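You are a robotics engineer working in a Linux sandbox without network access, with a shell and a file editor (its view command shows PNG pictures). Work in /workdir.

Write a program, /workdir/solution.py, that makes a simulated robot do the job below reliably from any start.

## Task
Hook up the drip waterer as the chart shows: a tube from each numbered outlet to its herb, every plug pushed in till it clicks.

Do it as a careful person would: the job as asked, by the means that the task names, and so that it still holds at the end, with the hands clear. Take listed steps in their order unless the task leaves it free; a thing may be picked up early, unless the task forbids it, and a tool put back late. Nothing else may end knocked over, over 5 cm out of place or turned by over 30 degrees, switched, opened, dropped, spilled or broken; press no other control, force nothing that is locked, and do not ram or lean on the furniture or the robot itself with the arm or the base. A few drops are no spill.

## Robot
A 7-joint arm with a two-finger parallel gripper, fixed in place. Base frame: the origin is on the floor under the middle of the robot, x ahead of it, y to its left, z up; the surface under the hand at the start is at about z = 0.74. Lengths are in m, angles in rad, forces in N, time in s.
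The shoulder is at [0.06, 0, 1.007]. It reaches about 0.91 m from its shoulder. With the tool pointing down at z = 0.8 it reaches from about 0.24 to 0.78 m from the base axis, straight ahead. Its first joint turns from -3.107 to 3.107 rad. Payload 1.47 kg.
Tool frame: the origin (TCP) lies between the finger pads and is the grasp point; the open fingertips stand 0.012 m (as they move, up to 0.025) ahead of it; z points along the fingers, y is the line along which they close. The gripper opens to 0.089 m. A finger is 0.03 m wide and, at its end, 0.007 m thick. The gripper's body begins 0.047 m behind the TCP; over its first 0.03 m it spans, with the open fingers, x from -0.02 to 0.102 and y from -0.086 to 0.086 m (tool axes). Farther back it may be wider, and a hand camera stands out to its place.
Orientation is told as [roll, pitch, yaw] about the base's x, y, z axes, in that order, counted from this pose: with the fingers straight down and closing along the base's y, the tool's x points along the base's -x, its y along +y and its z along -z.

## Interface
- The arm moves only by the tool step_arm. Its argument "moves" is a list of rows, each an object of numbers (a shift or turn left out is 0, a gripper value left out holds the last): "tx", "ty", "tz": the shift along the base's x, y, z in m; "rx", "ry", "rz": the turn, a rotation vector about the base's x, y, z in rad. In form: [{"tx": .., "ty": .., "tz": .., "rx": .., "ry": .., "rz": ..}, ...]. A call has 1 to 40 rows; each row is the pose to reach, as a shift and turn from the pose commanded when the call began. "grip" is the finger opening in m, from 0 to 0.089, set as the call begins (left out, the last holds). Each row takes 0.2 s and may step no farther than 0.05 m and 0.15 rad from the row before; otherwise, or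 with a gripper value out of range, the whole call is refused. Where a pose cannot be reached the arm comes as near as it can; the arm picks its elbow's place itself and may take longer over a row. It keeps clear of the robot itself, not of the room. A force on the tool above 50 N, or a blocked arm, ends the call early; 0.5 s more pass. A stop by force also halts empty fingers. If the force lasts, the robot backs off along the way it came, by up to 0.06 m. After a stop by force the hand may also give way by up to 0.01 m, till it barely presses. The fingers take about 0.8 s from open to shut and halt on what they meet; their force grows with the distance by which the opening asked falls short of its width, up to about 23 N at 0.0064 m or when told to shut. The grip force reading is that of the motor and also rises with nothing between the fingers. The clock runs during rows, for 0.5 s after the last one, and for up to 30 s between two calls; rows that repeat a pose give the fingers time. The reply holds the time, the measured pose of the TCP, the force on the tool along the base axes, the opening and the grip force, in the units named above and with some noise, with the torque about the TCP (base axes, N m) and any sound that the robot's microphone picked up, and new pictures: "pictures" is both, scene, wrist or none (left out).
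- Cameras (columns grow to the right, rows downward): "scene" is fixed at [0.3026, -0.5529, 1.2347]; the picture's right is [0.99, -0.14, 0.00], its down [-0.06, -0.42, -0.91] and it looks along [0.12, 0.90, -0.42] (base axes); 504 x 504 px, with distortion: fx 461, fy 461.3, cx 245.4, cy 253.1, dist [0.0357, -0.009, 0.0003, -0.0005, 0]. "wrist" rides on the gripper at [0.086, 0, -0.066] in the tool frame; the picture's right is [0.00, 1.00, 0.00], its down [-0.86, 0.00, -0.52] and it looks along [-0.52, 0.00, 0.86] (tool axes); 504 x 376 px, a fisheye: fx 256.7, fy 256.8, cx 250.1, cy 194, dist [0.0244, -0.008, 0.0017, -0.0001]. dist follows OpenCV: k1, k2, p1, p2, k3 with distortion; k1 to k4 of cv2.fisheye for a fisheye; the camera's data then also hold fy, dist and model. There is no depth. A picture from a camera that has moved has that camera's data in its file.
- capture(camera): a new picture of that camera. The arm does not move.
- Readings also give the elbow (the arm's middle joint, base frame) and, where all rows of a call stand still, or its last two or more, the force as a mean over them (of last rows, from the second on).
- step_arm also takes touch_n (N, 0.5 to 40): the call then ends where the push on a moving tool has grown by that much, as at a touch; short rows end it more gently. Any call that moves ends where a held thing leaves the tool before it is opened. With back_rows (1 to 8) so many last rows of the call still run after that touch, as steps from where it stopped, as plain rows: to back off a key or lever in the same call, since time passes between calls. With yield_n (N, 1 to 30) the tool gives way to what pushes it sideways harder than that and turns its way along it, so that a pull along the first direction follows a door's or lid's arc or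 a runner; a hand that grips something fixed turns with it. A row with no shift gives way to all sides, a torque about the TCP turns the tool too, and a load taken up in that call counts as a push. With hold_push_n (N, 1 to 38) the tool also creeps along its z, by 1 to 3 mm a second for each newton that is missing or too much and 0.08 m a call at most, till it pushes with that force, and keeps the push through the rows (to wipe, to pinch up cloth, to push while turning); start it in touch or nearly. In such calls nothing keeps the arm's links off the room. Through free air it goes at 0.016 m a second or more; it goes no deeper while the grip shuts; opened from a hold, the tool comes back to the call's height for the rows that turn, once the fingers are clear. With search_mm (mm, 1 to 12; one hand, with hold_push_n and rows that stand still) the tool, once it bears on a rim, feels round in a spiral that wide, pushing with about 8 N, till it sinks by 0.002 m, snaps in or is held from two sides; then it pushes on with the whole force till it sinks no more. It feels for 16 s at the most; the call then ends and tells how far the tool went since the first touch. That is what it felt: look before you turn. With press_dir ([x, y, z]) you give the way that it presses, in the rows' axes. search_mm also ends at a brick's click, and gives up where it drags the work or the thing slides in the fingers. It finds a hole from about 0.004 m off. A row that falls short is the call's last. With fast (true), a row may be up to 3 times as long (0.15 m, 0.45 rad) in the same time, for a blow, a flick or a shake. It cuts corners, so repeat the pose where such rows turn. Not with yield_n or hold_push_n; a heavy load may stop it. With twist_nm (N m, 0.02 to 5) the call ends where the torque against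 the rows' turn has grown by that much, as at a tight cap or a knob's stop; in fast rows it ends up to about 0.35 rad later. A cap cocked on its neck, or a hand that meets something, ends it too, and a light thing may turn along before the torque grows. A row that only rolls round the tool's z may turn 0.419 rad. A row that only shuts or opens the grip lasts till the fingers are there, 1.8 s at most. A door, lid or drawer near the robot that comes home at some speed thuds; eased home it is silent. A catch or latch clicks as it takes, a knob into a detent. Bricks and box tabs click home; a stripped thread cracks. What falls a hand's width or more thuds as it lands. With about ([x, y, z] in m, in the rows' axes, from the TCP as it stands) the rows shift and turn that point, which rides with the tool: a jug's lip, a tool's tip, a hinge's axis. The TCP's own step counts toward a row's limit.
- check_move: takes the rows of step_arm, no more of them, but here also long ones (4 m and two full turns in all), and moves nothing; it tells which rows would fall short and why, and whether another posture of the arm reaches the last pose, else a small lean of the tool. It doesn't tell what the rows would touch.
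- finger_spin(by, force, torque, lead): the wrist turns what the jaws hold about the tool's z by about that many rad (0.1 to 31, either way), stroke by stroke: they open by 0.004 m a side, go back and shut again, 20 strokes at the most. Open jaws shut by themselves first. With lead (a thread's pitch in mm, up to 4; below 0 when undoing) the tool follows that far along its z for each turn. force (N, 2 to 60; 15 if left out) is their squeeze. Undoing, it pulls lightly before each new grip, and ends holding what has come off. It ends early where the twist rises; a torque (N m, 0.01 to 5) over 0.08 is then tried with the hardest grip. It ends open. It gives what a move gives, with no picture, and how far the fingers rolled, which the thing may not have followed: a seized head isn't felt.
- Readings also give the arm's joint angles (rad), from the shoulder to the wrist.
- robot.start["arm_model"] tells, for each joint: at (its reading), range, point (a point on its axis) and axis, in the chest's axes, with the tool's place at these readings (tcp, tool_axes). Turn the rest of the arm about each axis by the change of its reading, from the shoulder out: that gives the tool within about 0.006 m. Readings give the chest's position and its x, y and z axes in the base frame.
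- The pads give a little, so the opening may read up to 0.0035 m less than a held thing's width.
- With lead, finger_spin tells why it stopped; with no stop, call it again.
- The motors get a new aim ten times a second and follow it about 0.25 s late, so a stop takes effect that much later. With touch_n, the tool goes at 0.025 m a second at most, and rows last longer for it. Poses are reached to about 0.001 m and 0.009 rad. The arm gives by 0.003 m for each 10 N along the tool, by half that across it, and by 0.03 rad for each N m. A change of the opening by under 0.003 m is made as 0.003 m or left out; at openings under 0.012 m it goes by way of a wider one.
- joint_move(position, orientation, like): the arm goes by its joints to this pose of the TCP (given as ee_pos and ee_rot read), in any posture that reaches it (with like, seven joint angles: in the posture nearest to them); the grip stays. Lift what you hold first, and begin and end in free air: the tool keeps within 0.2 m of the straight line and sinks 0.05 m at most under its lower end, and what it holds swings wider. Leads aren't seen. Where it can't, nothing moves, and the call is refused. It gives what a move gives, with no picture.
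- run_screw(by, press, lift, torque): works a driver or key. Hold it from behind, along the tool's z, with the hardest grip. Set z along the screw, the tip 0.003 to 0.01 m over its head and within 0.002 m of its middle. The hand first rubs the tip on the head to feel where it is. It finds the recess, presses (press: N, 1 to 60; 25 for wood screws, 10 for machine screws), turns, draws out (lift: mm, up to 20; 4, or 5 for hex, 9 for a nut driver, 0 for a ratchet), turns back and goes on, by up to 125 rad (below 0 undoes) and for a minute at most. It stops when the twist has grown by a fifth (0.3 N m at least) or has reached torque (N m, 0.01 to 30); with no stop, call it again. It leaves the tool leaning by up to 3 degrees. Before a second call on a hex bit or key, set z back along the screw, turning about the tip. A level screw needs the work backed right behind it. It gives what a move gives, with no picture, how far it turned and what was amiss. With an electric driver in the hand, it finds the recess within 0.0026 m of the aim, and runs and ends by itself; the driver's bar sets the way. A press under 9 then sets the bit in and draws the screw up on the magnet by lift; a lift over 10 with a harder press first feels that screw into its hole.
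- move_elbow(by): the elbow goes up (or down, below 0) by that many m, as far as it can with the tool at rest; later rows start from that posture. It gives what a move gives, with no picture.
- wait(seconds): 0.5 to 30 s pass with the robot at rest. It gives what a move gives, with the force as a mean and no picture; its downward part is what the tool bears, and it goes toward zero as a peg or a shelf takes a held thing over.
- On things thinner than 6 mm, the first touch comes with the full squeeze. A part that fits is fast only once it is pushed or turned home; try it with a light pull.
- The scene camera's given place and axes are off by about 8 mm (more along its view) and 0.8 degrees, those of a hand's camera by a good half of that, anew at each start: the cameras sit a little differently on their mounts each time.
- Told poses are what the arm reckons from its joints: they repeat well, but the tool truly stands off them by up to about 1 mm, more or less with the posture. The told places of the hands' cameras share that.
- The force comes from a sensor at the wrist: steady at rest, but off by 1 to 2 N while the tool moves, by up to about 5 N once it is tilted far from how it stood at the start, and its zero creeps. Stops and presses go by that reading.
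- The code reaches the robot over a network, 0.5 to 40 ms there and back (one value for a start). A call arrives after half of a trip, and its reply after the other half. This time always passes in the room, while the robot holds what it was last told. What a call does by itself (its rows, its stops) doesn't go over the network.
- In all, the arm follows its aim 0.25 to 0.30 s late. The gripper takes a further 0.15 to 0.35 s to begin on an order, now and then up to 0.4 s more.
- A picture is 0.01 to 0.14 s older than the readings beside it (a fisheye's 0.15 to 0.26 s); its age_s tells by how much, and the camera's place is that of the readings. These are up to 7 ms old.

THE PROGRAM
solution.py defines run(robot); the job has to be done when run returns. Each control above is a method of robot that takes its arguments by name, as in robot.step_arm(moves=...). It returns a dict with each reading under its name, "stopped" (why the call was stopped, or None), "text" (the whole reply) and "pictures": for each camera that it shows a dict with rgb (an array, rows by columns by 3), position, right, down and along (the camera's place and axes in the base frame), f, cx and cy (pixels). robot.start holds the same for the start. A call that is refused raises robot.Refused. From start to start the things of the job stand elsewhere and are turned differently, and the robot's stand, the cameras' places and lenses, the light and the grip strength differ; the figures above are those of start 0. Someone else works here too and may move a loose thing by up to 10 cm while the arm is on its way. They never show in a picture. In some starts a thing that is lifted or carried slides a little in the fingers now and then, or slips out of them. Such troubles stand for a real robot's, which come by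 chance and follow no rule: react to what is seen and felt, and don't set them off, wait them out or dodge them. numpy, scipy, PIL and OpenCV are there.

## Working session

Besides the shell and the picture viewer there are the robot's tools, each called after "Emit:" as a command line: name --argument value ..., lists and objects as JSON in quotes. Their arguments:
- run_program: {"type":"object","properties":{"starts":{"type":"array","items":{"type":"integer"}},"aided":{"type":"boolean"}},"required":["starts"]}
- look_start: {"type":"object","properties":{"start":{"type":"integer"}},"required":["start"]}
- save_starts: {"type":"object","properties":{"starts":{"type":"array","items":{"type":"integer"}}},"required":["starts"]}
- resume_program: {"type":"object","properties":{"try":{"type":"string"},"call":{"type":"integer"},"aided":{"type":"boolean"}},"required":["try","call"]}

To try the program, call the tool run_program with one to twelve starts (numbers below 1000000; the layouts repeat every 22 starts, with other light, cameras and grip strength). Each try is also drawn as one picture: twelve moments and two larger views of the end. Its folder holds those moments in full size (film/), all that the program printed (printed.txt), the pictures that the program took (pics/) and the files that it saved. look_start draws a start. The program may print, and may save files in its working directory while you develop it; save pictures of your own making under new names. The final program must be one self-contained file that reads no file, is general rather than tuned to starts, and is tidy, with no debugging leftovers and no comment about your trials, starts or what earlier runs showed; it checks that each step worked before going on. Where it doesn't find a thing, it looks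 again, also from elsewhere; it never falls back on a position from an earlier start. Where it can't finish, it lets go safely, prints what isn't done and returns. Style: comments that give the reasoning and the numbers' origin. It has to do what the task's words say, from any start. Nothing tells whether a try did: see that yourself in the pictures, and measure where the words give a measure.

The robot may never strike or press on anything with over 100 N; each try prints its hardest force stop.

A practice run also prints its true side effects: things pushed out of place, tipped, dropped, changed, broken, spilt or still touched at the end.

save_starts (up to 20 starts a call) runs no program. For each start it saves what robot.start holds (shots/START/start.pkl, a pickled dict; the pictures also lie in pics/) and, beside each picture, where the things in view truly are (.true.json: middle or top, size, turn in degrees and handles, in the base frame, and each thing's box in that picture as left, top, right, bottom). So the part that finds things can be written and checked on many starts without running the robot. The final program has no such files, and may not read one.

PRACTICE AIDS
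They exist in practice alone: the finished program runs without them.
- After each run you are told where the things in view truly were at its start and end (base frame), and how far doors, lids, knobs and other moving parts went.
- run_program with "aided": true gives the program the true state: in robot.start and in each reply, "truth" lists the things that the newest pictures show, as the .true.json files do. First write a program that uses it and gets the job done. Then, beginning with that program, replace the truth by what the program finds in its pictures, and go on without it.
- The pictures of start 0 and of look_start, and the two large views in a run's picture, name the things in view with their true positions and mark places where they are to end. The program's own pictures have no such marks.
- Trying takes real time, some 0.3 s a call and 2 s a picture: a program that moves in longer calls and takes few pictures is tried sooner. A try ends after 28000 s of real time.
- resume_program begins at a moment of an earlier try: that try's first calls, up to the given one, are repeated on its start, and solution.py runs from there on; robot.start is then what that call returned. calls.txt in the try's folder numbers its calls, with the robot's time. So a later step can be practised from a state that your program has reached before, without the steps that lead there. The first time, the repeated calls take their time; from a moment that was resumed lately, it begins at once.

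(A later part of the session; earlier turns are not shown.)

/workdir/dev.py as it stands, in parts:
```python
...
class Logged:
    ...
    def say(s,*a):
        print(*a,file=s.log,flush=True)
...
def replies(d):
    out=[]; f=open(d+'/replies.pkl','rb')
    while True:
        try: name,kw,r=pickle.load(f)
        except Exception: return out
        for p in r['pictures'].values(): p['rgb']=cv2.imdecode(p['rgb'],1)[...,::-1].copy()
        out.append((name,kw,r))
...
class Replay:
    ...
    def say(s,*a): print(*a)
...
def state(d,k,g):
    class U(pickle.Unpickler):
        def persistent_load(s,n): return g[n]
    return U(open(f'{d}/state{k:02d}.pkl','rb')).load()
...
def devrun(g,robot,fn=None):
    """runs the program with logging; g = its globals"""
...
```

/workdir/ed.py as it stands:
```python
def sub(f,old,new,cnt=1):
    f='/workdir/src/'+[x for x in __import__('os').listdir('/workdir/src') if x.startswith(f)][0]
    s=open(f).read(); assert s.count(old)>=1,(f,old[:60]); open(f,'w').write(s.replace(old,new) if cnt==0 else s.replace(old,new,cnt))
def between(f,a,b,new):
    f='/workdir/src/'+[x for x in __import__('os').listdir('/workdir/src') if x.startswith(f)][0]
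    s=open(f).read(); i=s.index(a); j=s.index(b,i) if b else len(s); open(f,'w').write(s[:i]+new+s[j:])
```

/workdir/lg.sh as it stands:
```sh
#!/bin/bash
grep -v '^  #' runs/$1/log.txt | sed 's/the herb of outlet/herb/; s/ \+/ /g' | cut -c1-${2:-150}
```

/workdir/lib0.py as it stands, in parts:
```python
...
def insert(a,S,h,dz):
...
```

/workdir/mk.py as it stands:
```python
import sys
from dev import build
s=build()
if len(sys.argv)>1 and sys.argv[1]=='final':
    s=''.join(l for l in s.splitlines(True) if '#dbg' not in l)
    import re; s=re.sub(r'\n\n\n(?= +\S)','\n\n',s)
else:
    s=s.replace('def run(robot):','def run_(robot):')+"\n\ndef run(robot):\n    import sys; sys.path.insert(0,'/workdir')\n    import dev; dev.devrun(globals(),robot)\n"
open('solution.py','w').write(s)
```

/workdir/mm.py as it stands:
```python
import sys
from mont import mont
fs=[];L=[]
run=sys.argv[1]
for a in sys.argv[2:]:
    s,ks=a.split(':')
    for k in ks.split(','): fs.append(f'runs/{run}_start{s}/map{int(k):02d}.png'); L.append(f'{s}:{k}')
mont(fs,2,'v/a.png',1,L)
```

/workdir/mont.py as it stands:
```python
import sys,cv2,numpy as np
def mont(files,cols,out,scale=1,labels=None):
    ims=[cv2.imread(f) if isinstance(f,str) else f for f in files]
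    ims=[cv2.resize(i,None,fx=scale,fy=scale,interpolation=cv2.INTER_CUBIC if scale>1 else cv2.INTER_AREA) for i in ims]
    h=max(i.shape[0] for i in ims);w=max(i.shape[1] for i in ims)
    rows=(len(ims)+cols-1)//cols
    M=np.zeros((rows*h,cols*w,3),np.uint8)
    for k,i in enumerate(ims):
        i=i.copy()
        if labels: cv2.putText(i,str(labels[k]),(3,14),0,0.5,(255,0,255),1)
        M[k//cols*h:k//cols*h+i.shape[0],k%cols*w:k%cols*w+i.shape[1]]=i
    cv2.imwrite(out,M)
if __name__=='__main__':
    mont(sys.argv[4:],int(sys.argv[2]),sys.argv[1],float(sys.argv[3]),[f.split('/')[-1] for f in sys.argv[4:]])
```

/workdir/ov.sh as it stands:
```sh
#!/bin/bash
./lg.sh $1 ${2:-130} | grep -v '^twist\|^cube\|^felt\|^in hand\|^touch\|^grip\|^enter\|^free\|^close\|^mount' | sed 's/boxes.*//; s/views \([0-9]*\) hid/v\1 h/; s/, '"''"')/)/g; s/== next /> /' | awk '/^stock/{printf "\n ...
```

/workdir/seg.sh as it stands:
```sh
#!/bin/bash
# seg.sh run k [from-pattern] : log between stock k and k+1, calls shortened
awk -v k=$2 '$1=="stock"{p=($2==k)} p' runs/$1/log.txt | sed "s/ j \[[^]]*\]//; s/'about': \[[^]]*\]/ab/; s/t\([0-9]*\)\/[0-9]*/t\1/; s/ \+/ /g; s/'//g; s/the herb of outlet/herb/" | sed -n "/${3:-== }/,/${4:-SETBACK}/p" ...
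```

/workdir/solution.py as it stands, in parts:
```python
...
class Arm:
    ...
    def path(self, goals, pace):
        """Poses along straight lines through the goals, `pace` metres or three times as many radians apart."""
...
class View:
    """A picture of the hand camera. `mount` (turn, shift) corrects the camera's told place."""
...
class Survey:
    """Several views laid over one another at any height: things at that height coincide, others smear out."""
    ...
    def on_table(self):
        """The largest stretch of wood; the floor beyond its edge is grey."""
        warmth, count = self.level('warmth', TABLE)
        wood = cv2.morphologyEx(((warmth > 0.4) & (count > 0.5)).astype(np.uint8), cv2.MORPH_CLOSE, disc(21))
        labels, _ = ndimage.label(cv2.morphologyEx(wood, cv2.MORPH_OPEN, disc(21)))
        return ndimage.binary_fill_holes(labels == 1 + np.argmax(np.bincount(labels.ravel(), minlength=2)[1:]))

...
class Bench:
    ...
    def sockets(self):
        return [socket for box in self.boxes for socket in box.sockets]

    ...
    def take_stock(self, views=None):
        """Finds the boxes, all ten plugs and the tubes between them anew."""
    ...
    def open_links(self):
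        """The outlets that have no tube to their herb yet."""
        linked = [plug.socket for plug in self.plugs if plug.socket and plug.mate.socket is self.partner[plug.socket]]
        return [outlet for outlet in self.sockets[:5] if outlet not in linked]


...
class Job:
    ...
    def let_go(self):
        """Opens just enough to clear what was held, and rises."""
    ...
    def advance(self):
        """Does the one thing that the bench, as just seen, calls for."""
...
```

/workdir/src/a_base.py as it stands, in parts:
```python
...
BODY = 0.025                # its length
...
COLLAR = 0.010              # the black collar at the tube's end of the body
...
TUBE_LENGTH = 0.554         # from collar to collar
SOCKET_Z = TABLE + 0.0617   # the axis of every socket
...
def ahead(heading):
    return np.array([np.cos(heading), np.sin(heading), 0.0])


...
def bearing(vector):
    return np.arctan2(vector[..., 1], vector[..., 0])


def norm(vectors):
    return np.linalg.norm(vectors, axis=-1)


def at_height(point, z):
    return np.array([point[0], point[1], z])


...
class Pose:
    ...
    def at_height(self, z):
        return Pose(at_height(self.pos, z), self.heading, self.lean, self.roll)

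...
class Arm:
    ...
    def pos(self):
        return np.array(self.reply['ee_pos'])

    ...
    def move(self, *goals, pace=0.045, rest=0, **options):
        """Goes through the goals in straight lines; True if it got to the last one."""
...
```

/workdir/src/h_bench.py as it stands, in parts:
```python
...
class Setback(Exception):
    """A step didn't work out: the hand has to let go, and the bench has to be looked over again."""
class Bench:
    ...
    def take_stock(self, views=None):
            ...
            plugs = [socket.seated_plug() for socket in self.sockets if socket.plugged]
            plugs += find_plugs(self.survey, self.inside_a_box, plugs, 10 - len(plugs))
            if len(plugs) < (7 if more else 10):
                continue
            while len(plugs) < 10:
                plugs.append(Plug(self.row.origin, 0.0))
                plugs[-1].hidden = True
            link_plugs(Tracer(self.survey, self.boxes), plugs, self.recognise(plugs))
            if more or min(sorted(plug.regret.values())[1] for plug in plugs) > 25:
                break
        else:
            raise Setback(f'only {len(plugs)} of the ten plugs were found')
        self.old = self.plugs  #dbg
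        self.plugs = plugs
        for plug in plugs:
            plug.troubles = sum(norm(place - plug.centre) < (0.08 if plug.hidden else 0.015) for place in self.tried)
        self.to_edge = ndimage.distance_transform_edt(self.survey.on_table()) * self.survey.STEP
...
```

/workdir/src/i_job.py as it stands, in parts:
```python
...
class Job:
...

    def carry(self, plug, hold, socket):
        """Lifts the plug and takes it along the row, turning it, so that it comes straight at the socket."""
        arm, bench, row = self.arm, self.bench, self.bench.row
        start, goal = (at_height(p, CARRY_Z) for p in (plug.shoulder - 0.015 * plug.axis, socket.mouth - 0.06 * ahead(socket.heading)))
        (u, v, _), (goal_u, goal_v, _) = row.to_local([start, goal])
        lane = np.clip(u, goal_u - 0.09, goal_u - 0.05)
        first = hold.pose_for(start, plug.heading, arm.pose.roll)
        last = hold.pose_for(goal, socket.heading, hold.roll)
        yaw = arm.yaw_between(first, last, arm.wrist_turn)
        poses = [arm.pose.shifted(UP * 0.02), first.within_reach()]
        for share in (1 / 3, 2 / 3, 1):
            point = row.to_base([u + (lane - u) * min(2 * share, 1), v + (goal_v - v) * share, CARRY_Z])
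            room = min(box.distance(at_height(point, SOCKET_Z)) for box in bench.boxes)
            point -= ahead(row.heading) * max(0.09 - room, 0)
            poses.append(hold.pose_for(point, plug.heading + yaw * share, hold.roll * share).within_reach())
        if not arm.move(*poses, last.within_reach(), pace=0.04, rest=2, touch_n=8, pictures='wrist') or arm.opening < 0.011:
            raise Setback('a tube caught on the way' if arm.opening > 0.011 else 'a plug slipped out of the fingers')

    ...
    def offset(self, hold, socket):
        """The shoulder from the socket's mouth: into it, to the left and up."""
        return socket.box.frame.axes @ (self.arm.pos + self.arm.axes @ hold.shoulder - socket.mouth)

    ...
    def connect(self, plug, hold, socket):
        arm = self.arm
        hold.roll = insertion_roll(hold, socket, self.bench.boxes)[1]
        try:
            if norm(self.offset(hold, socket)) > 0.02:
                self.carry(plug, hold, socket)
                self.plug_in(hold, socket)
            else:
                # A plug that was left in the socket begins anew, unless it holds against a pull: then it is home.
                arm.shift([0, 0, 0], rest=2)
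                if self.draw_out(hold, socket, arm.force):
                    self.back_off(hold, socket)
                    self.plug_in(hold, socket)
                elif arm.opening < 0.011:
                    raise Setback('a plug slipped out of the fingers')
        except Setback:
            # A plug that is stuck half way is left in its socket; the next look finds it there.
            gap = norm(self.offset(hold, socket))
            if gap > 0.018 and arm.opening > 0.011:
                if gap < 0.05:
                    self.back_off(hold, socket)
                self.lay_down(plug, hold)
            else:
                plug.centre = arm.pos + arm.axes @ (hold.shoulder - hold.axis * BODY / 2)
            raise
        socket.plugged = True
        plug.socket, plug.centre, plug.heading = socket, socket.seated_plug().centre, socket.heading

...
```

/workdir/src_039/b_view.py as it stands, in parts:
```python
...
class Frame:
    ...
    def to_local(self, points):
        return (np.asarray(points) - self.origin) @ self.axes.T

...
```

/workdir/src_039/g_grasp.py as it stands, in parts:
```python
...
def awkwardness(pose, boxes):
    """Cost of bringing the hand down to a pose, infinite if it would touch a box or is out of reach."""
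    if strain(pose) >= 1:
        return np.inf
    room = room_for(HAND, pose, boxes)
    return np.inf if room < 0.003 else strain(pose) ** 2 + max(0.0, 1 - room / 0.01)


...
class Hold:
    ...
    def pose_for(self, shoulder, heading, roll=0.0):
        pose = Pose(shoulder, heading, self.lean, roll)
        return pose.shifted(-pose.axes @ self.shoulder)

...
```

View /workdir/v/a.png

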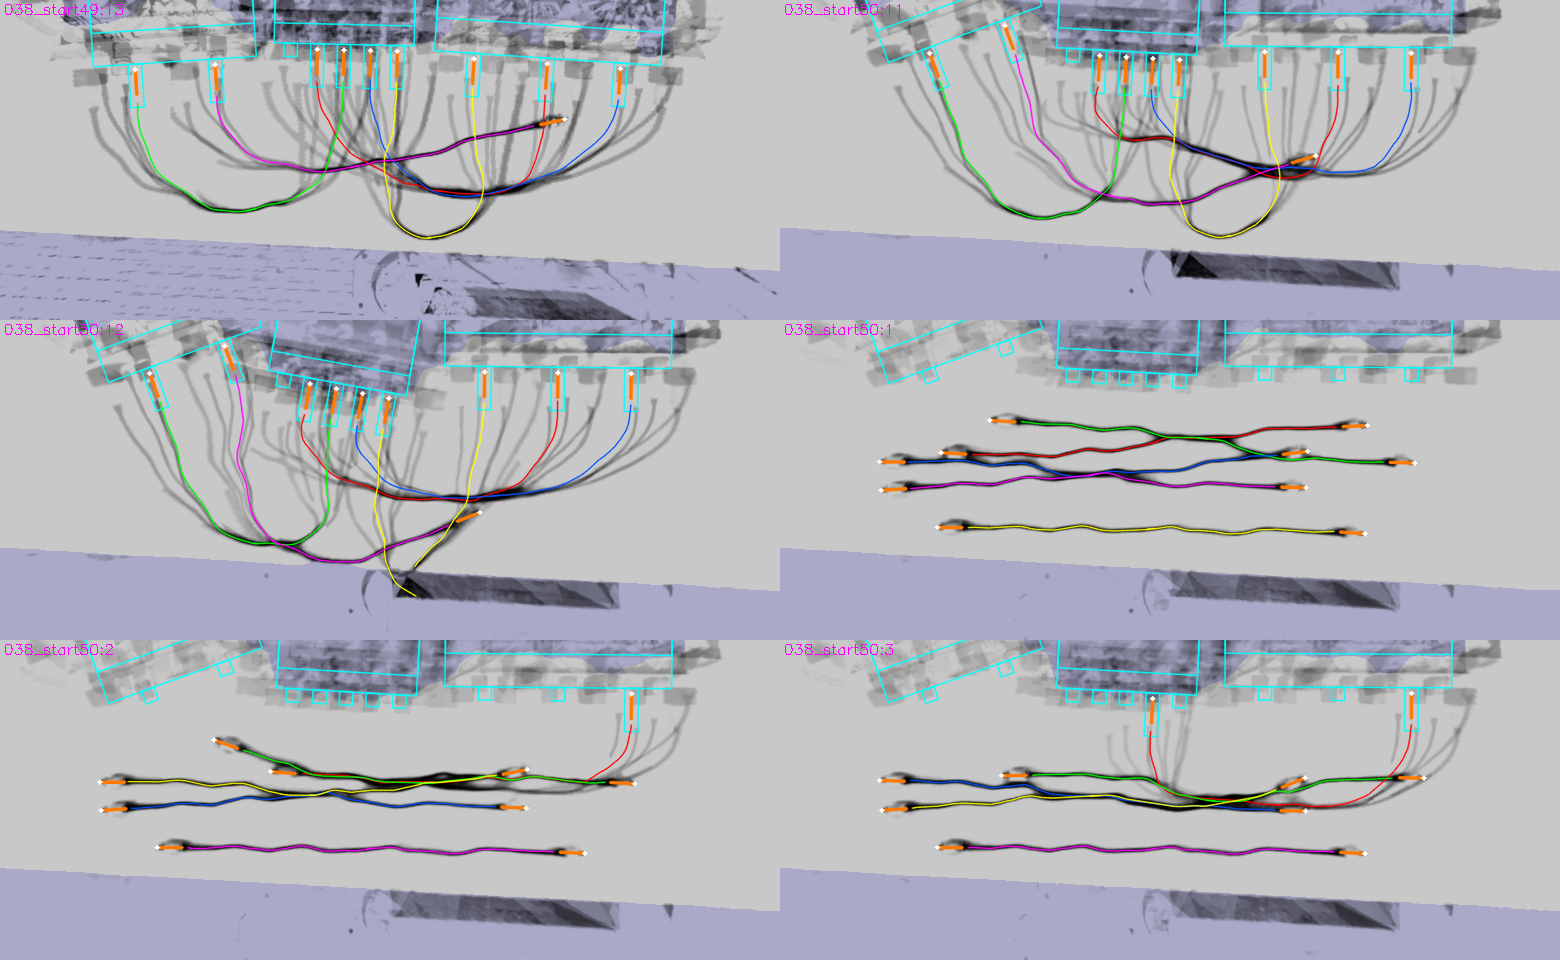

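```bash
cd /workdir; cat > t32.py <<'E'
from off import *
import glob
for d in sorted(glob.glob('runs/03[4-8]_start*')):
    out=[]
    for k in range(1,30):
        try: s=state(d,k,globals())
        except Exception: break
        for p in s['plugs']:
            if p.mate.socket and not p.socket:
                r=sorted(p.mate.regret.values())
                out.append(round(min(r[1],999)))
    print(d[5:],sorted(out)[:4])
E
python t32.py
```

```text
034_start41 []
035_start41 []
036_start42 []
037_start44 [111, 141, 164, 166]
037_start45 [123, 131, 142, 159]
037_start46 [110, 165, 213, 241]
037_start47 [81, 156, 159, 175]
037_start58 [152, 169, 173, 182]
037_start60 [133, 160, 216, 237]
037_start62 [129, 185, 213, 272]
037_start63 [97, 174, 233, 287]
037_start64 [79, 116, 134, 167]
038_start48 [182, 210, 227, 273]
038_start49 [9, 19, 152, 156]
038_start50 [15, 161, 163, 191]
038_start51 [163, 196, 222, 247]
038_start52 [104, 125, 203, 223]
038_start53 [4, 62, 189, 195]
038_start54 [131, 143, 182, 219]
038_start59 [147, 159, 204, 211]
038_start61 [20, 146, 150, 265]
038_start65 [166, 171, 181, 186]
```

```bash
cd /workdir; cat > t32.py <<'E'
from off import *
import glob
L=[]
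for d in ['runs/038_start%d'%s for s in (49,50,53,61)]:
    for k in range(1,30):
        try: s=state(d,k,globals())
        except Exception: break
        for p in s['plugs']:
            if p.mate.socket and not p.socket:
                r=sorted(p.mate.regret.items(),key=lambda x:x[1])
                if r[1][1]<30: print(d,k,[(s['row'].to_local(q.centre)[:2].round(3).tolist(),round(v)) for q,v in r[:3]],round(p.cost)); L.append(f'{d[-2:]}:{k}')
import subprocess; subprocess.run(['python','mm.py','038']+L)
E
python t32.py
```

```text
runs/038_start49 2 [([-0.126, 0.1], 0), ([-0.143, 0.115], 9), ([-0.1, -0.348], 165)] 30
runs/038_start49 3 [([-0.125, 0.1], 0), ([-0.147, 0.115], 19), ([-0.245, -0.227], 217)] 33
runs/038_start50 5 [([-0.179, -0.238], 0), ([-0.135, -0.248], 15), ([-0.109, 0.161], 230)] 53
runs/038_start53 3 [([-0.111, 0.079], 0), ([-0.082, 0.063], 4), ([-0.107, -0.408], 206)] 45
runs/038_start61 6 [([-0.133, -0.2], 0), ([-0.102, -0.207], 20), ([-0.159, 0.249], 172)] 37
```

View /workdir/v/a.png

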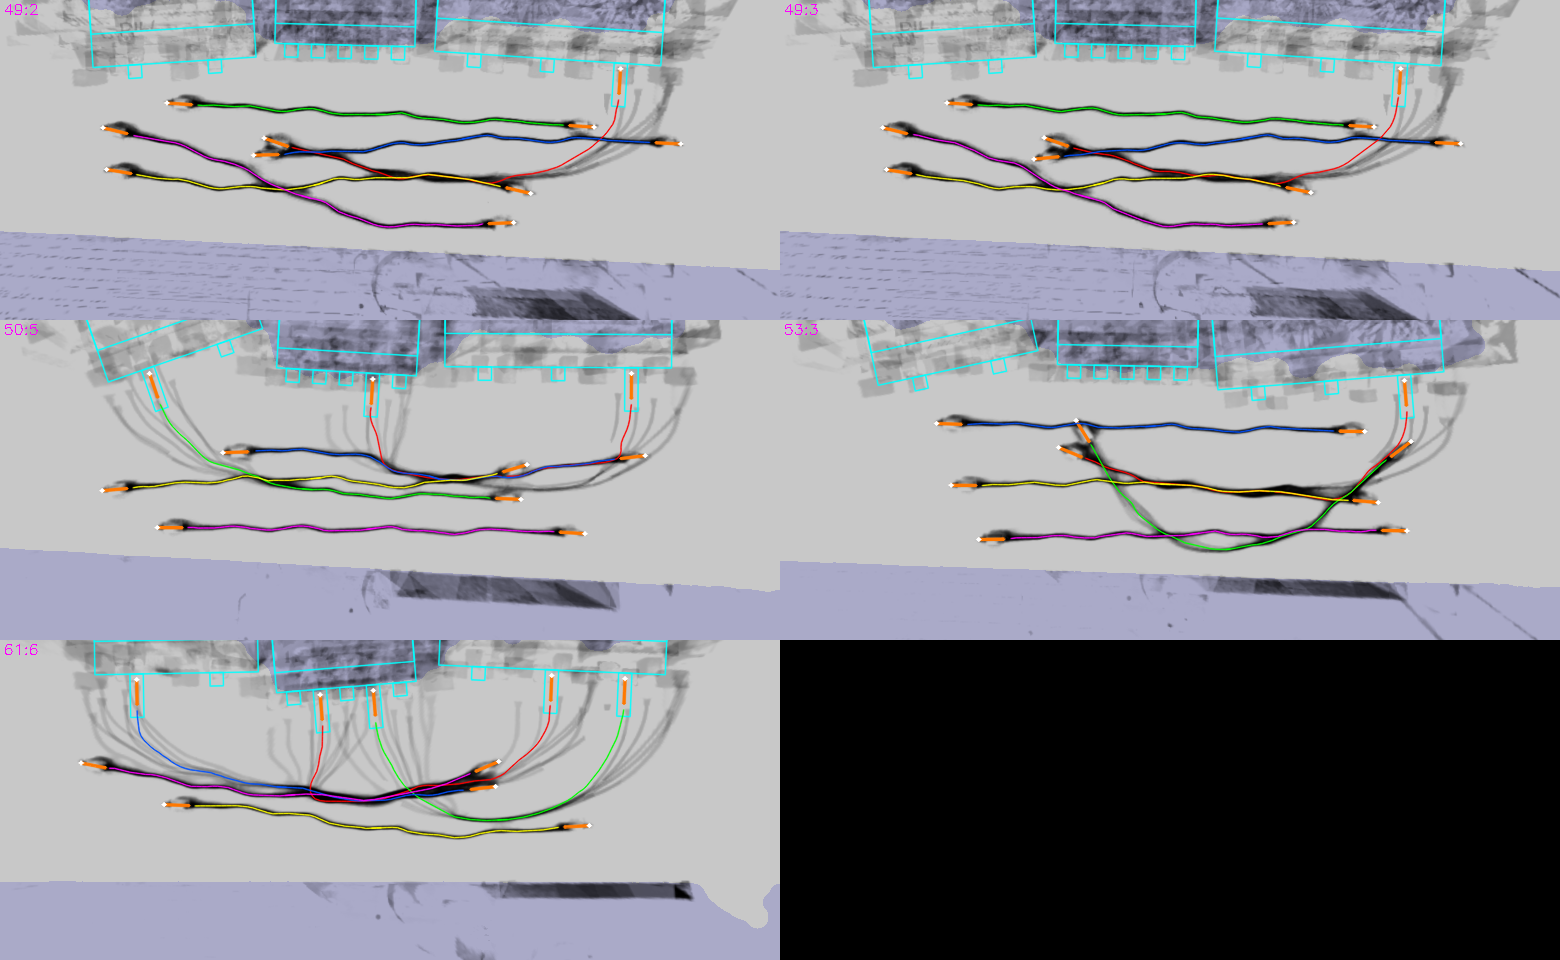

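```bash
cd /workdir; sed -n 80,140p dev.py; ./seg.sh 038_start53 3 | cut -c1-170 | head -40
```

```text
class Pk(pickle.Pickler):
    def persistent_id(s,o):
        if isinstance(o,type) and o.__name__ in('Plug','Socket','Box','Frame'): return o.__name__
def state(d,k,g):
    class U(pickle.Unpickler):
        def persistent_load(s,n): return g[n]
    return U(open(f'{d}/state{k:02d}.pkl','rb')).load()
def true_pairs(truths):
    out=[]
    for T in truths:
        for i,t in enumerate(T):
            if t['name']=='drip tube' and [x['name'] for x in T[i+1:i+3]]==['tube plug']*2 and (i+3>=len(T) or T[i+3]['name']!='tube plug'):
                out.append((np.array(T[i+1]['centre']),np.array(T[i+2]['centre'])))
    return out
def devrun(g,robot,fn=None):
    """runs the program with logging; g = its globals"""
    import traceback
    np.set_printoptions(precision=4,suppress=True,linewidth=200)
    if not isinstance(robot,Replay): robot=Logged(robot)
    def say(*a): robot.say(*[round(float(x),4) if isinstance(x,(float,np.floating)) else x for x in a])
    n=[0]
    def keep(tag,b,plugs):
        n[0]+=1
        V=b.survey.views
        say(tag,n[0],'views',len(V),'hid',sum(p.hidden for p in plugs),[(round(p.cost),round(min(999,sorted(p.regret.values())[1])),'S'*(bool(p.socket)+bool(p.mate.socket))) for i,p in enumerate(plugs) if p.mate in plugs[i:]],'boxes',[((b.row.to_local(x.frame.origin)[:2]*1000).round().astype(int).tolist()) for x in b.boxes])
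        if isinstance(robot,Replay): return
        for a,c in true_pairs([robot.truth[v.n] for v in V if v.n in robot.truth]):
            p,q=(min(plugs,key=lambda p:np.linalg.norm(p.centre-x)) for x in(a,c))
            if p.mate is not q and max(np.linalg.norm(p.centre-a),np.linalg.norm(q.centre-c))<.015: say('WRONG PAIR',b.row.to_local([a,c]).round(3).tolist()); break
        cv2.imwrite('map%02d.png'%n[0],draw(b.survey,b.boxes,plugs))
        with open('state%02d.pkl'%n[0],'wb') as f: Pk(f).dump(dict(mount=b.mount,boxes=b.boxes,row=b.row,partner=b.partner,plugs=plugs,calls=[v.n for v in V],old=getattr(b,'old',None)))
    g['say']=say; g['keep']=keep
    try: (fn or g['run_'])(robot)
    except Exception: say(traceback.format_exc()); print(traceback.format_exc()[-600:])
== next outlet 4 [-0.111 0.079 0.746] 67 0.63
 #75 step n15 {grip: 0.089} PIC t243 [0.3093, -0.2295, 0.8905] F [-0.1, 0.2, 0.5] o 0.0887 
 #76 step n4 {grip: 0.089} PIC t244 [0.3135, -0.3098, 0.8899] F [0.0, 0.1, 0.4] o 0.0887 
close 0.87 [ 1.2 -0.1 -1.3] z 4.5 turn 0 pitch 1
free 0.0205 True lean 14 stretch 0.32
 #77 step n6 {grip: 0.021} t246 [0.3649, -0.3284, 0.89] F [-0.1, 0.0, 0.4] o 0.0208 
 #78 step n6 t248 [0.3643, -0.3285, 0.7798] F [0.0, 0.0, 0.5] o 0.0208 
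 #79 step n11 {touch_n: 3} t250 [0.3649, -0.3284, 0.7686] F [0.1, 0.1, 0.7] o 0.0208 stopped in row 10: the force on the tool
touch [0.2 0.2 0.7] True
 #80 step n1 {grip: 0.0} t251 [0.3648, -0.3283, 0.7687] F [-0.1, 0.3, 0.6] o 0.0147 
grip 0.0147
 #81 step n19 {touch_n: 8} PIC t262 [0.2577, -0.3633, 0.8651] F [0.0, 0.0, 0.1] o 0.0147 
in hand 0.51 -0.6 -0.2
cube 0.29 [ 0. -0.8]
 #82 step n5 {touch_n: 6} PIC t265 [0.2581, -0.4038, 0.8455] F [0.1, 0.0, 0.1] o 0.0147 
cube 0.53 [-0.1 1.4]
 #83 step n6 {touch_n: 4} t267 [0.2595, -0.4155, 0.8448] F [-0.1, 0.1, 0.0] o 0.0147 
 #84 step n33 {touch_n: 1} t271 [0.2597, -0.4159, 0.8363] F [0.1, 0.1, 0.5] o 0.0147 stopped in row 19: the force on the tool
felt -0.6
 #85 step n9 t273 [0.2598, -0.4067, 0.822] F [0.1, -0.2, 0.3] o 0.0147 
 #86 step n34 {ab} t281 [0.2597, -0.4173, 0.8216] F [0.4, 3.4, -1.3] o 0.0147 
enter [-5.9 0. -0.2] [-3.5 0.4 -1.6]
 #87 step n34 {ab} t288 [0.2599, -0.4188, 0.8216] F [-1.1, 4.5, 1.1] o 0.0147 
twist [-4.3 0.2 -0.1] [-4.8 -1. 0.9] None
 #88 step n34 {ab} t295 [0.2597, -0.4199, 0.8218] F [-0.5, 8.0, 2.7] o 0.0147 
twist [-3.3 -0. -0. ] [-8.2 -0.4 2.4] None
 #89 step n34 {ab} t303 [0.2596, -0.4209, 0.8219] F [-0.8, 5.2, 0.0] o 0.0147 
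twist [-2.3 -0.1 0.2] [-4.9 -0.3 -0.5] None
 #90 step n34 {ab} t310 [0.2596, -0.4226, 0.8218] F [-0.2, 6.6, -0.1] o 0.0147 snap 
twist [-0.6 -0.1 -0. ] [-6.9 -0.1 -0.2] snap
 #91 step n2 t311 [0.2596, -0.4225, 0.8217] F [0.6, -0.7, -3.5] o 0.0147 
 #92 step n1 {grip: 0.022000000000000002} t312 [0.2592, -0.4223, 0.8224] F [0.2, -0.1, 0.3] o 0.0215 
 #93 step n5 t314 [0.2593, -0.4219, 0.97] F [0.1, -0.1, 0.1] o 0.0215 
 #94 wait n0 {seconds: 3} t317 [0.2589, -0.422, 0.9704] F [0.1, 0.0, 0.2] o 0.0215 
 #95 step n2 t318 [0.2593, -0.422, 1.0204] F [0.0, -0.2, 0.3] o 0.0215 
 #96 join n0 {position: [0.2593, -0.422, 1.0204], orientation: [-0.003, 0.244, 1.592], like: [-1.129573789561088, 0.2, 0.0, 1
 #97 step n10 {grip: 0.089} PIC t322 [0.578, -0.3594, 1.0234] F [0.0, -0.1, 0.1] o 0.0887 
 #98 step n5 {grip: 0.089} PIC t324 [0.514, -0.2555, 1.0013] F [0.0, -0.1, 0.3] o 0.0887 
 #99 step n7 {grip: 0.089} PIC t326 [0.3338, -0.2065, 0.9946] F [0.1, -0.1, 0.3] o 0.0887 
 #100 step n8 {grip: 0.089} PIC t328 [0.2498, -0.3953, 1.0325] F [0.1, 0.0, 0.2] o 0.0887 
```

```bash
cd /workdir; python - <<'E'
from ed import *
sub('i','''    def carry(self, plug, hold, socket):''','''    def tug(self, plug, hold):
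        """Makes sure of a plug whose tube is lost among others: only the right one comes taut against the seated end."""
        arm, anchor = self.arm, at_height(plug.mate.rear, SOCKET_Z + 0.015)

        def pose(beyond, way):
            return hold.pose_for(anchor + (TUBE_LENGTH + beyond + COLLAR + BODY) * ahead(way), way)

        now = bearing(plug.rear - anchor)
        cost, way = min((awkwardness(pose(0.02, now + turn), self.bench.boxes) + abs(turn), now + turn)
                        for turn in np.linspace(-0.3, 0.3, 7))
        if cost == np.inf or not arm.move(arm.pose.at_height(pose(0, way).pos[2]), pose(-0.06, way), pace=0.02, touch_n=4):
            return
        for beyond in np.arange(-0.05, 0.021, 0.005):
            arm.move(pose(beyond, way), rest=2)
            say('tug', round(beyond, 3), (arm.unloaded - arm.force) @ ahead(way))  #dbg
            if (arm.unloaded - arm.force) @ ahead(way) > 1.5:       # a loose tube drags along under far less
                return
        if arm.opening < 0.011:
            raise Setback('a plug slipped out of the fingers')
        plug.regret[plug.mate] = plug.mate.regret[plug] = np.inf
        raise Setback('a plug turned out to belong to another tube')

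    def carry(self, plug, hold, socket):''')
sub('i','''            if norm(self.offset(hold, socket)) > 0.02:
                self.carry''','''            if norm(self.offset(hold, socket)) > 0.02:
                if plug.mate.socket and plug.margin < 40:
                    self.tug(plug, hold)
                self.carry''')
sub('h','min(sorted(plug.regret.values())[1] for plug in plugs) > 25','min(plug.margin for plug in plugs) > 25')
E
sed -n 1,50p src/c_plugs.py
```

```text
# ---------------------------------------------------------------- plugs

class Plug:
    """Centre of the orange body and the way its stem points."""

    def __init__(self, centre, heading, pitch=0.0):
        self.centre, self.heading, self.pitch = np.array(centre, float), heading, pitch
        self.socket = None      # the socket it sits in
        self.mate = None        # the plug at the other end of its tube
        self.tube = None        # points of that tube, from this end on
        self.regret = {}        # by how much the tubes fit worse if another plug is taken as the mate
        self.troubles = 0       # earlier tries at it that left it where it lies
        self.hidden = False     # not seen itself, only reckoned from where its tube runs
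        self.handled = False    # the hand has moved it or its tube since it was seen
        self.way_known = False  # an earlier look already told its stem from its collar

    @property
    def axis(self):
        return ahead(self.heading) * np.cos(self.pitch) + UP * np.sin(self.pitch)

    @property
    def shoulder(self):
        return self.centre + self.axis * BODY / 2

    @property
    def rear(self):
        return self.centre - self.axis * (BODY / 2 + COLLAR)

    def reversed(self):
        return Plug(self.centre, wrap(self.heading + np.pi), -self.pitch)


def rod_cover(rays, eye, plug, first, last, radius, blur):
    """How much of each pixel a rod along the plug's axis covers; it runs from `first` to `last` on that axis."""
    axis, to_eye = plug.axis, eye - plug.centre
    cos = rays @ axis
    sin = np.sqrt(np.maximum(1 - cos * cos, 1e-3))
    beside = np.cross(axis, rays) @ to_eye / sin
    along = (to_eye @ axis - cos * (rays @ to_eye)) / (sin * sin)
    end_face = np.sqrt(np.maximum(radius ** 2 - beside ** 2, 1e-8)) * np.abs(cos) / sin
    inside = ((last - first) / 2 + end_face - np.abs(along - (first + last) / 2)) * sin
    return (1 + np.tanh((radius - np.abs(beside)) / blur)) * (1 + np.tanh(inside / blur)) / 4


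def patch_around(view, point, radius):
    """Rows and columns of the clear pixels within `radius` of a point, as seen from the camera."""
    size = radius * view.focal[0] / norm(point - view.pos)
    column, row = view.project(point)
```

```bash
cd /workdir; python - <<'E'
from ed import *
sub('c','''    def reversed(self):''','''    @property
    def margin(self):
        """By how much the next best mate fits worse."""
        return sorted(self.regret.values())[1]

    def reversed(self):''')
E
cat > rs.py <<'E'
"""python rs.py run k 'code' : dev solution that goes on from stock k of a run; prints the call to resume at"""
import sys,subprocess
from off import *
d,k,code=sys.argv[1],int(sys.argv[2]),sys.argv[3]
subprocess.run(['python','mk.py'])
s=state('runs/'+d,k,globals()); print('resume at',max(s['calls']))
open('solution.py','a').write('''

def run(robot):
    import sys; sys.path.insert(0,'/workdir')
    import dev
    def fn(robot):
        s=dev.state('/workdir/runs/%s',%d,globals()); job=Job(robot); b=bench=job.bench; arm=job.arm
        b.mount,b.boxes,b.row,b.partner,b.plugs=s['mount'],s['boxes'],s['row'],s['partner'],s['plugs']
        if not b.partner:
            for o,h in zip(b.sockets[:5],(9,6,8,7,5)): b.partner.update({o:b.sockets[h],b.sockets[h]:o}); b.sockets[h].name='herb '+o.name[-1]
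        R=dev.replies('/workdir/runs/%s')
        b.survey=Survey([View(R[n][2],b.mount) for n in s['calls']],b.row); del R
        b.to_edge=ndimage.distance_transform_edt(b.survey.on_table())*b.survey.STEP
        def cycles(n):
            for _ in range(n):
                try: job.advance()
                except Setback as e: say('SETBACK',e)
                job.let_go(); b.take_stock()
                if not b.open_links(): break
%s
    dev.devrun(globals(),robot,fn)
'''%(d,k,d,''.join('        '+l+'\n' for l in code.split('\n'))))
E
python rs.py 038_start53 3 'p,s=job.choose(); a=p.mate; q=sorted(a.regret,key=a.regret.get)[1]; o=q.mate
a.mate,q.mate,o.mate,p.mate=q,a,p,o
for x in (a,q,o,p): x.regret={m:(0 if m is x.mate else max(v,4)) for m,v in x.regret.items()}
cycles(2)'
```

```text
resume at 72
```

Emit:
resume_program --try "038_start53" --call 72 --aided true

```text
start 53: the program ran to its end; ended at 458 s after 103 calls; force stops 0; side effects: none; picture: runs/042_start53/film.png
truly, at the start (base frame, m): drip tube middle [0.192, -0.218, 0.743]; tube plug middle [0.49, -0.201, 0.747], turned -87.0 degrees; tube plug middle [-0.106, -0.236, 0.747], turned 93.0 degrees; drip tube middle [0.135, -0.229, 0.746]; tube plug middle [0.383, -0.293, 0.753], turned 44.0 degrees; tube plug middle [-0.117, -0.349, 0.747], turned -51.0 degrees; drip tube middle [0.24, -0.31, 0.745]; tube plug middle [0.534, -0.28, 0.747], turned -88.0 degrees; tube plug middle [-0.047, -0.278, 0.753], turned 140.0 degrees; drip tube middle [0.277, -0.286, 0.743]; tube plug middle [0.57, -0.234, 0.747], turned -83.0 degrees; tube plug middle [-0.017, -0.338, 0.747], turned 97.0 degrees; drip tube middle [0.261, -0.377, 0.743]; tube plug middle [0.56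, -0.372, 0.747], turned -89.0 degrees; tube plug middle [-0.037, -0.383, 0.747], turned 91.0 degrees; drip waterer middle [0.301, -0.54, 0.816], turned -179.0 degrees
truly, at the end (base frame, m): drip tube middle [0.192, -0.218, 0.743]; tube plug middle [0.49, -0.201, 0.748], turned -87.0 degrees; tube plug middle [-0.106, -0.236, 0.748], turned 93.0 degrees; drip tube middle [0.079, -0.272, 0.744]; tube plug middle [0.374, -0.255, 0.749], turned 175.0 degrees; tube plug middle [-0.2, -0.358, 0.749], turned -109.0 degrees; drip tube middle [0.201, -0.3, 0.745]; tube plug middle [0.497, -0.29, 0.748], turned 101.0 degrees; tube plug middle [-0.095, -0.271, 0.748], turned -115.0 degrees; drip tube middle [0.078, -0.321, 0.768]; tube plug middle [0.259, -0.436, 0.803], turned 171.0 degrees; tube plug middle [-0.119, -0.437, 0.802], turned 178.0 degrees; drip tube middle [0.261, -0.378, 0.743]; tube plug middle [0.56, -0.372, 0.748], turned -89.0 degrees; tube plug middle [-0.037, -0.383, 0.748], turned 91.0 degrees; long herb box middle [0.001, -0.513, 0.826], turned -173.0 degrees
```

```bash
cd /workdir; d=$(ls -d runs/*_start53 | tail -1); grep -v '^  #' $d/log.txt | cut -c1-200 | head -70
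```

```text
== next outlet 4 [-0.082  0.063  0.747] 32 1.0
rearrange 0 [(0.88, 'top'), (1.23, 14), (1.24, 17), (2.77, 30), (3.59, 31), (4.35, 9), (6.16, 52), (6.22, 45), (6.31, 38)]
close 0.86 [-0.3  0.5  1. ] z 8.2 turn 1 pitch -4
touch [1.  0.2 6.9] True
touch [ 0.1 -0.5  0.1] False
grip 0.0147
by top [-0.1081  0.002   0.    ] 18
touch [-0.4 -0.1 -0.1] True
grip 0.0145
in hand 0.23 9.9 -0.8
touch [-0.3 -0.6  0.1] True
grip 0.0147
in hand 0.31 2.1 -0.4
tug -0.05 -0.1742
tug -0.045 -0.0936
tug -0.04 -0.1392
tug -0.035 -0.0236
tug -0.03 -0.1455
tug -0.025 -0.1392
tug -0.02 -0.0357
tug -0.015 -0.0135
tug -0.01 0.0941
tug -0.005 0.057
tug -0.0 -0.0398
tug 0.005 0.0679
tug 0.01 0.0174
tug 0.015 0.1048
tug 0.02 0.1123
SETBACK a plug turned out to belong to another tube
stock 1 views 6 hid 0 [(43, 37, 'S'), (33, 37, ''), (32, 234, ''), (25, 224, ''), (40, 230, '')] boxes [[0, -2], [-22, -308], [-2, 248]]
== next outlet 4 [-0.116  0.081  0.747] 69 0.0
close 0.86 [ 0.5  0.8 -0.1] z 6.5 turn -0 pitch -4
free 0.029 True lean 14 stretch 0.32
touch [ 1.2  0.4 -0.1] True
grip 0.0147
tug -0.05 0.2237
tug -0.045 0.3884
tug -0.04 0.4551
tug -0.035 0.6041
tug -0.03 0.6394
tug -0.025 0.8964
tug -0.02 1.1729
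tug -0.015 1.8122
in hand 0.51 -0.3 -0.4
cube 0.29 [0. 0.]
cube 0.48 [-0.1  0.6]
felt 0.2
enter [-5.7  0.2  0.5] [-6.1 -1.   2.7]
twist [-4.7 -0.1  0.3] [-3.9  0.6  0.2] None
twist [-3.6 -0.1  0. ] [-6.1 -0.2  1.2] None
twist [-1.9 -0.  -0. ] [-5.7 -0.5  1.3] None
twist [-0.8 -0.1 -0. ] [-5.1  0.1 -1. ] snap
stock 2 views 6 hid 0 [(54, 36, 'SS'), (33, 36, ''), (32, 214, ''), (34, 119, ''), (39, 119, '')] boxes [[1, -2], [-22, -308], [-2, 248]]
```

```bash
cd /workdir; python - <<'E'
from ed import *
sub('i','''            if (arm.unloaded - arm.force) @ ahead(way) > 1.5:       # a loose tube drags along under far less
                return
''','''            if (arm.unloaded - arm.force) @ ahead(way) > 1.5:       # a loose tube drags along under 0.2 N
                for other in set(plug.regret) - {plug.mate}:
                    plug.regret[other] = other.regret[plug] = np.inf
                return
''')
E
python mk.py final; for s in 48 51 52 53 54 59 61 65; do echo "== $s"; grep '^stock' runs/038_start$s/log.txt | sed 's/.*boxes//' | sed -n '1p;$p' | tr '\n' ' '; echo; ./ov.sh 038_start$s 400 | grep SETBACK | sed 's/rearrange \([0-9]\) \[[^]]*\]/R\1/' | cut -c1-220; done
```

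```text
== 48
 [[1, 5], [-2, -304], [11, 258]]  [[2, 4], [-2, -303], [13, 259]] 
== 51
 [[3, 0], [34, -306], [36, 248]]  [[4, -1], [35, -306], [38, 249]] 
== 52
 [[-5, -4], [-3, -309], [-4, 246]]  [[-4, -5], [-3, -309], [-3, 246]] 
== 53
 [[1, -2], [-22, -308], [-2, 248]]  [[1, -2], [-21, -308], [-2, 249]] 
2 v6 h 0 | > outlet 4 [-0.18 0.091 0.747] 90 1.0 | R0 | by top [ 0.0698 -0.011 0. ] -21 | SETBACK a plug could not be gripped anew
== 54
 [[7, -1], [-1, -317], [17, 240]]  [[7, 0], [0, -317], [19, 240]] 
== 59
 [[-2, 3], [19, -304], [11, 258]]  [[0, 4], [19, -304], [15, 259]] 
== 61
 [[-1, -2], [24, -308], [18, 254]]  [[-1, -2], [24, -308], [20, 254]] 
== 65
 [[-5, -7], [-3, -319], [9, 247]]  [[-3, -7], [-3, -319], [10, 246]] 
```

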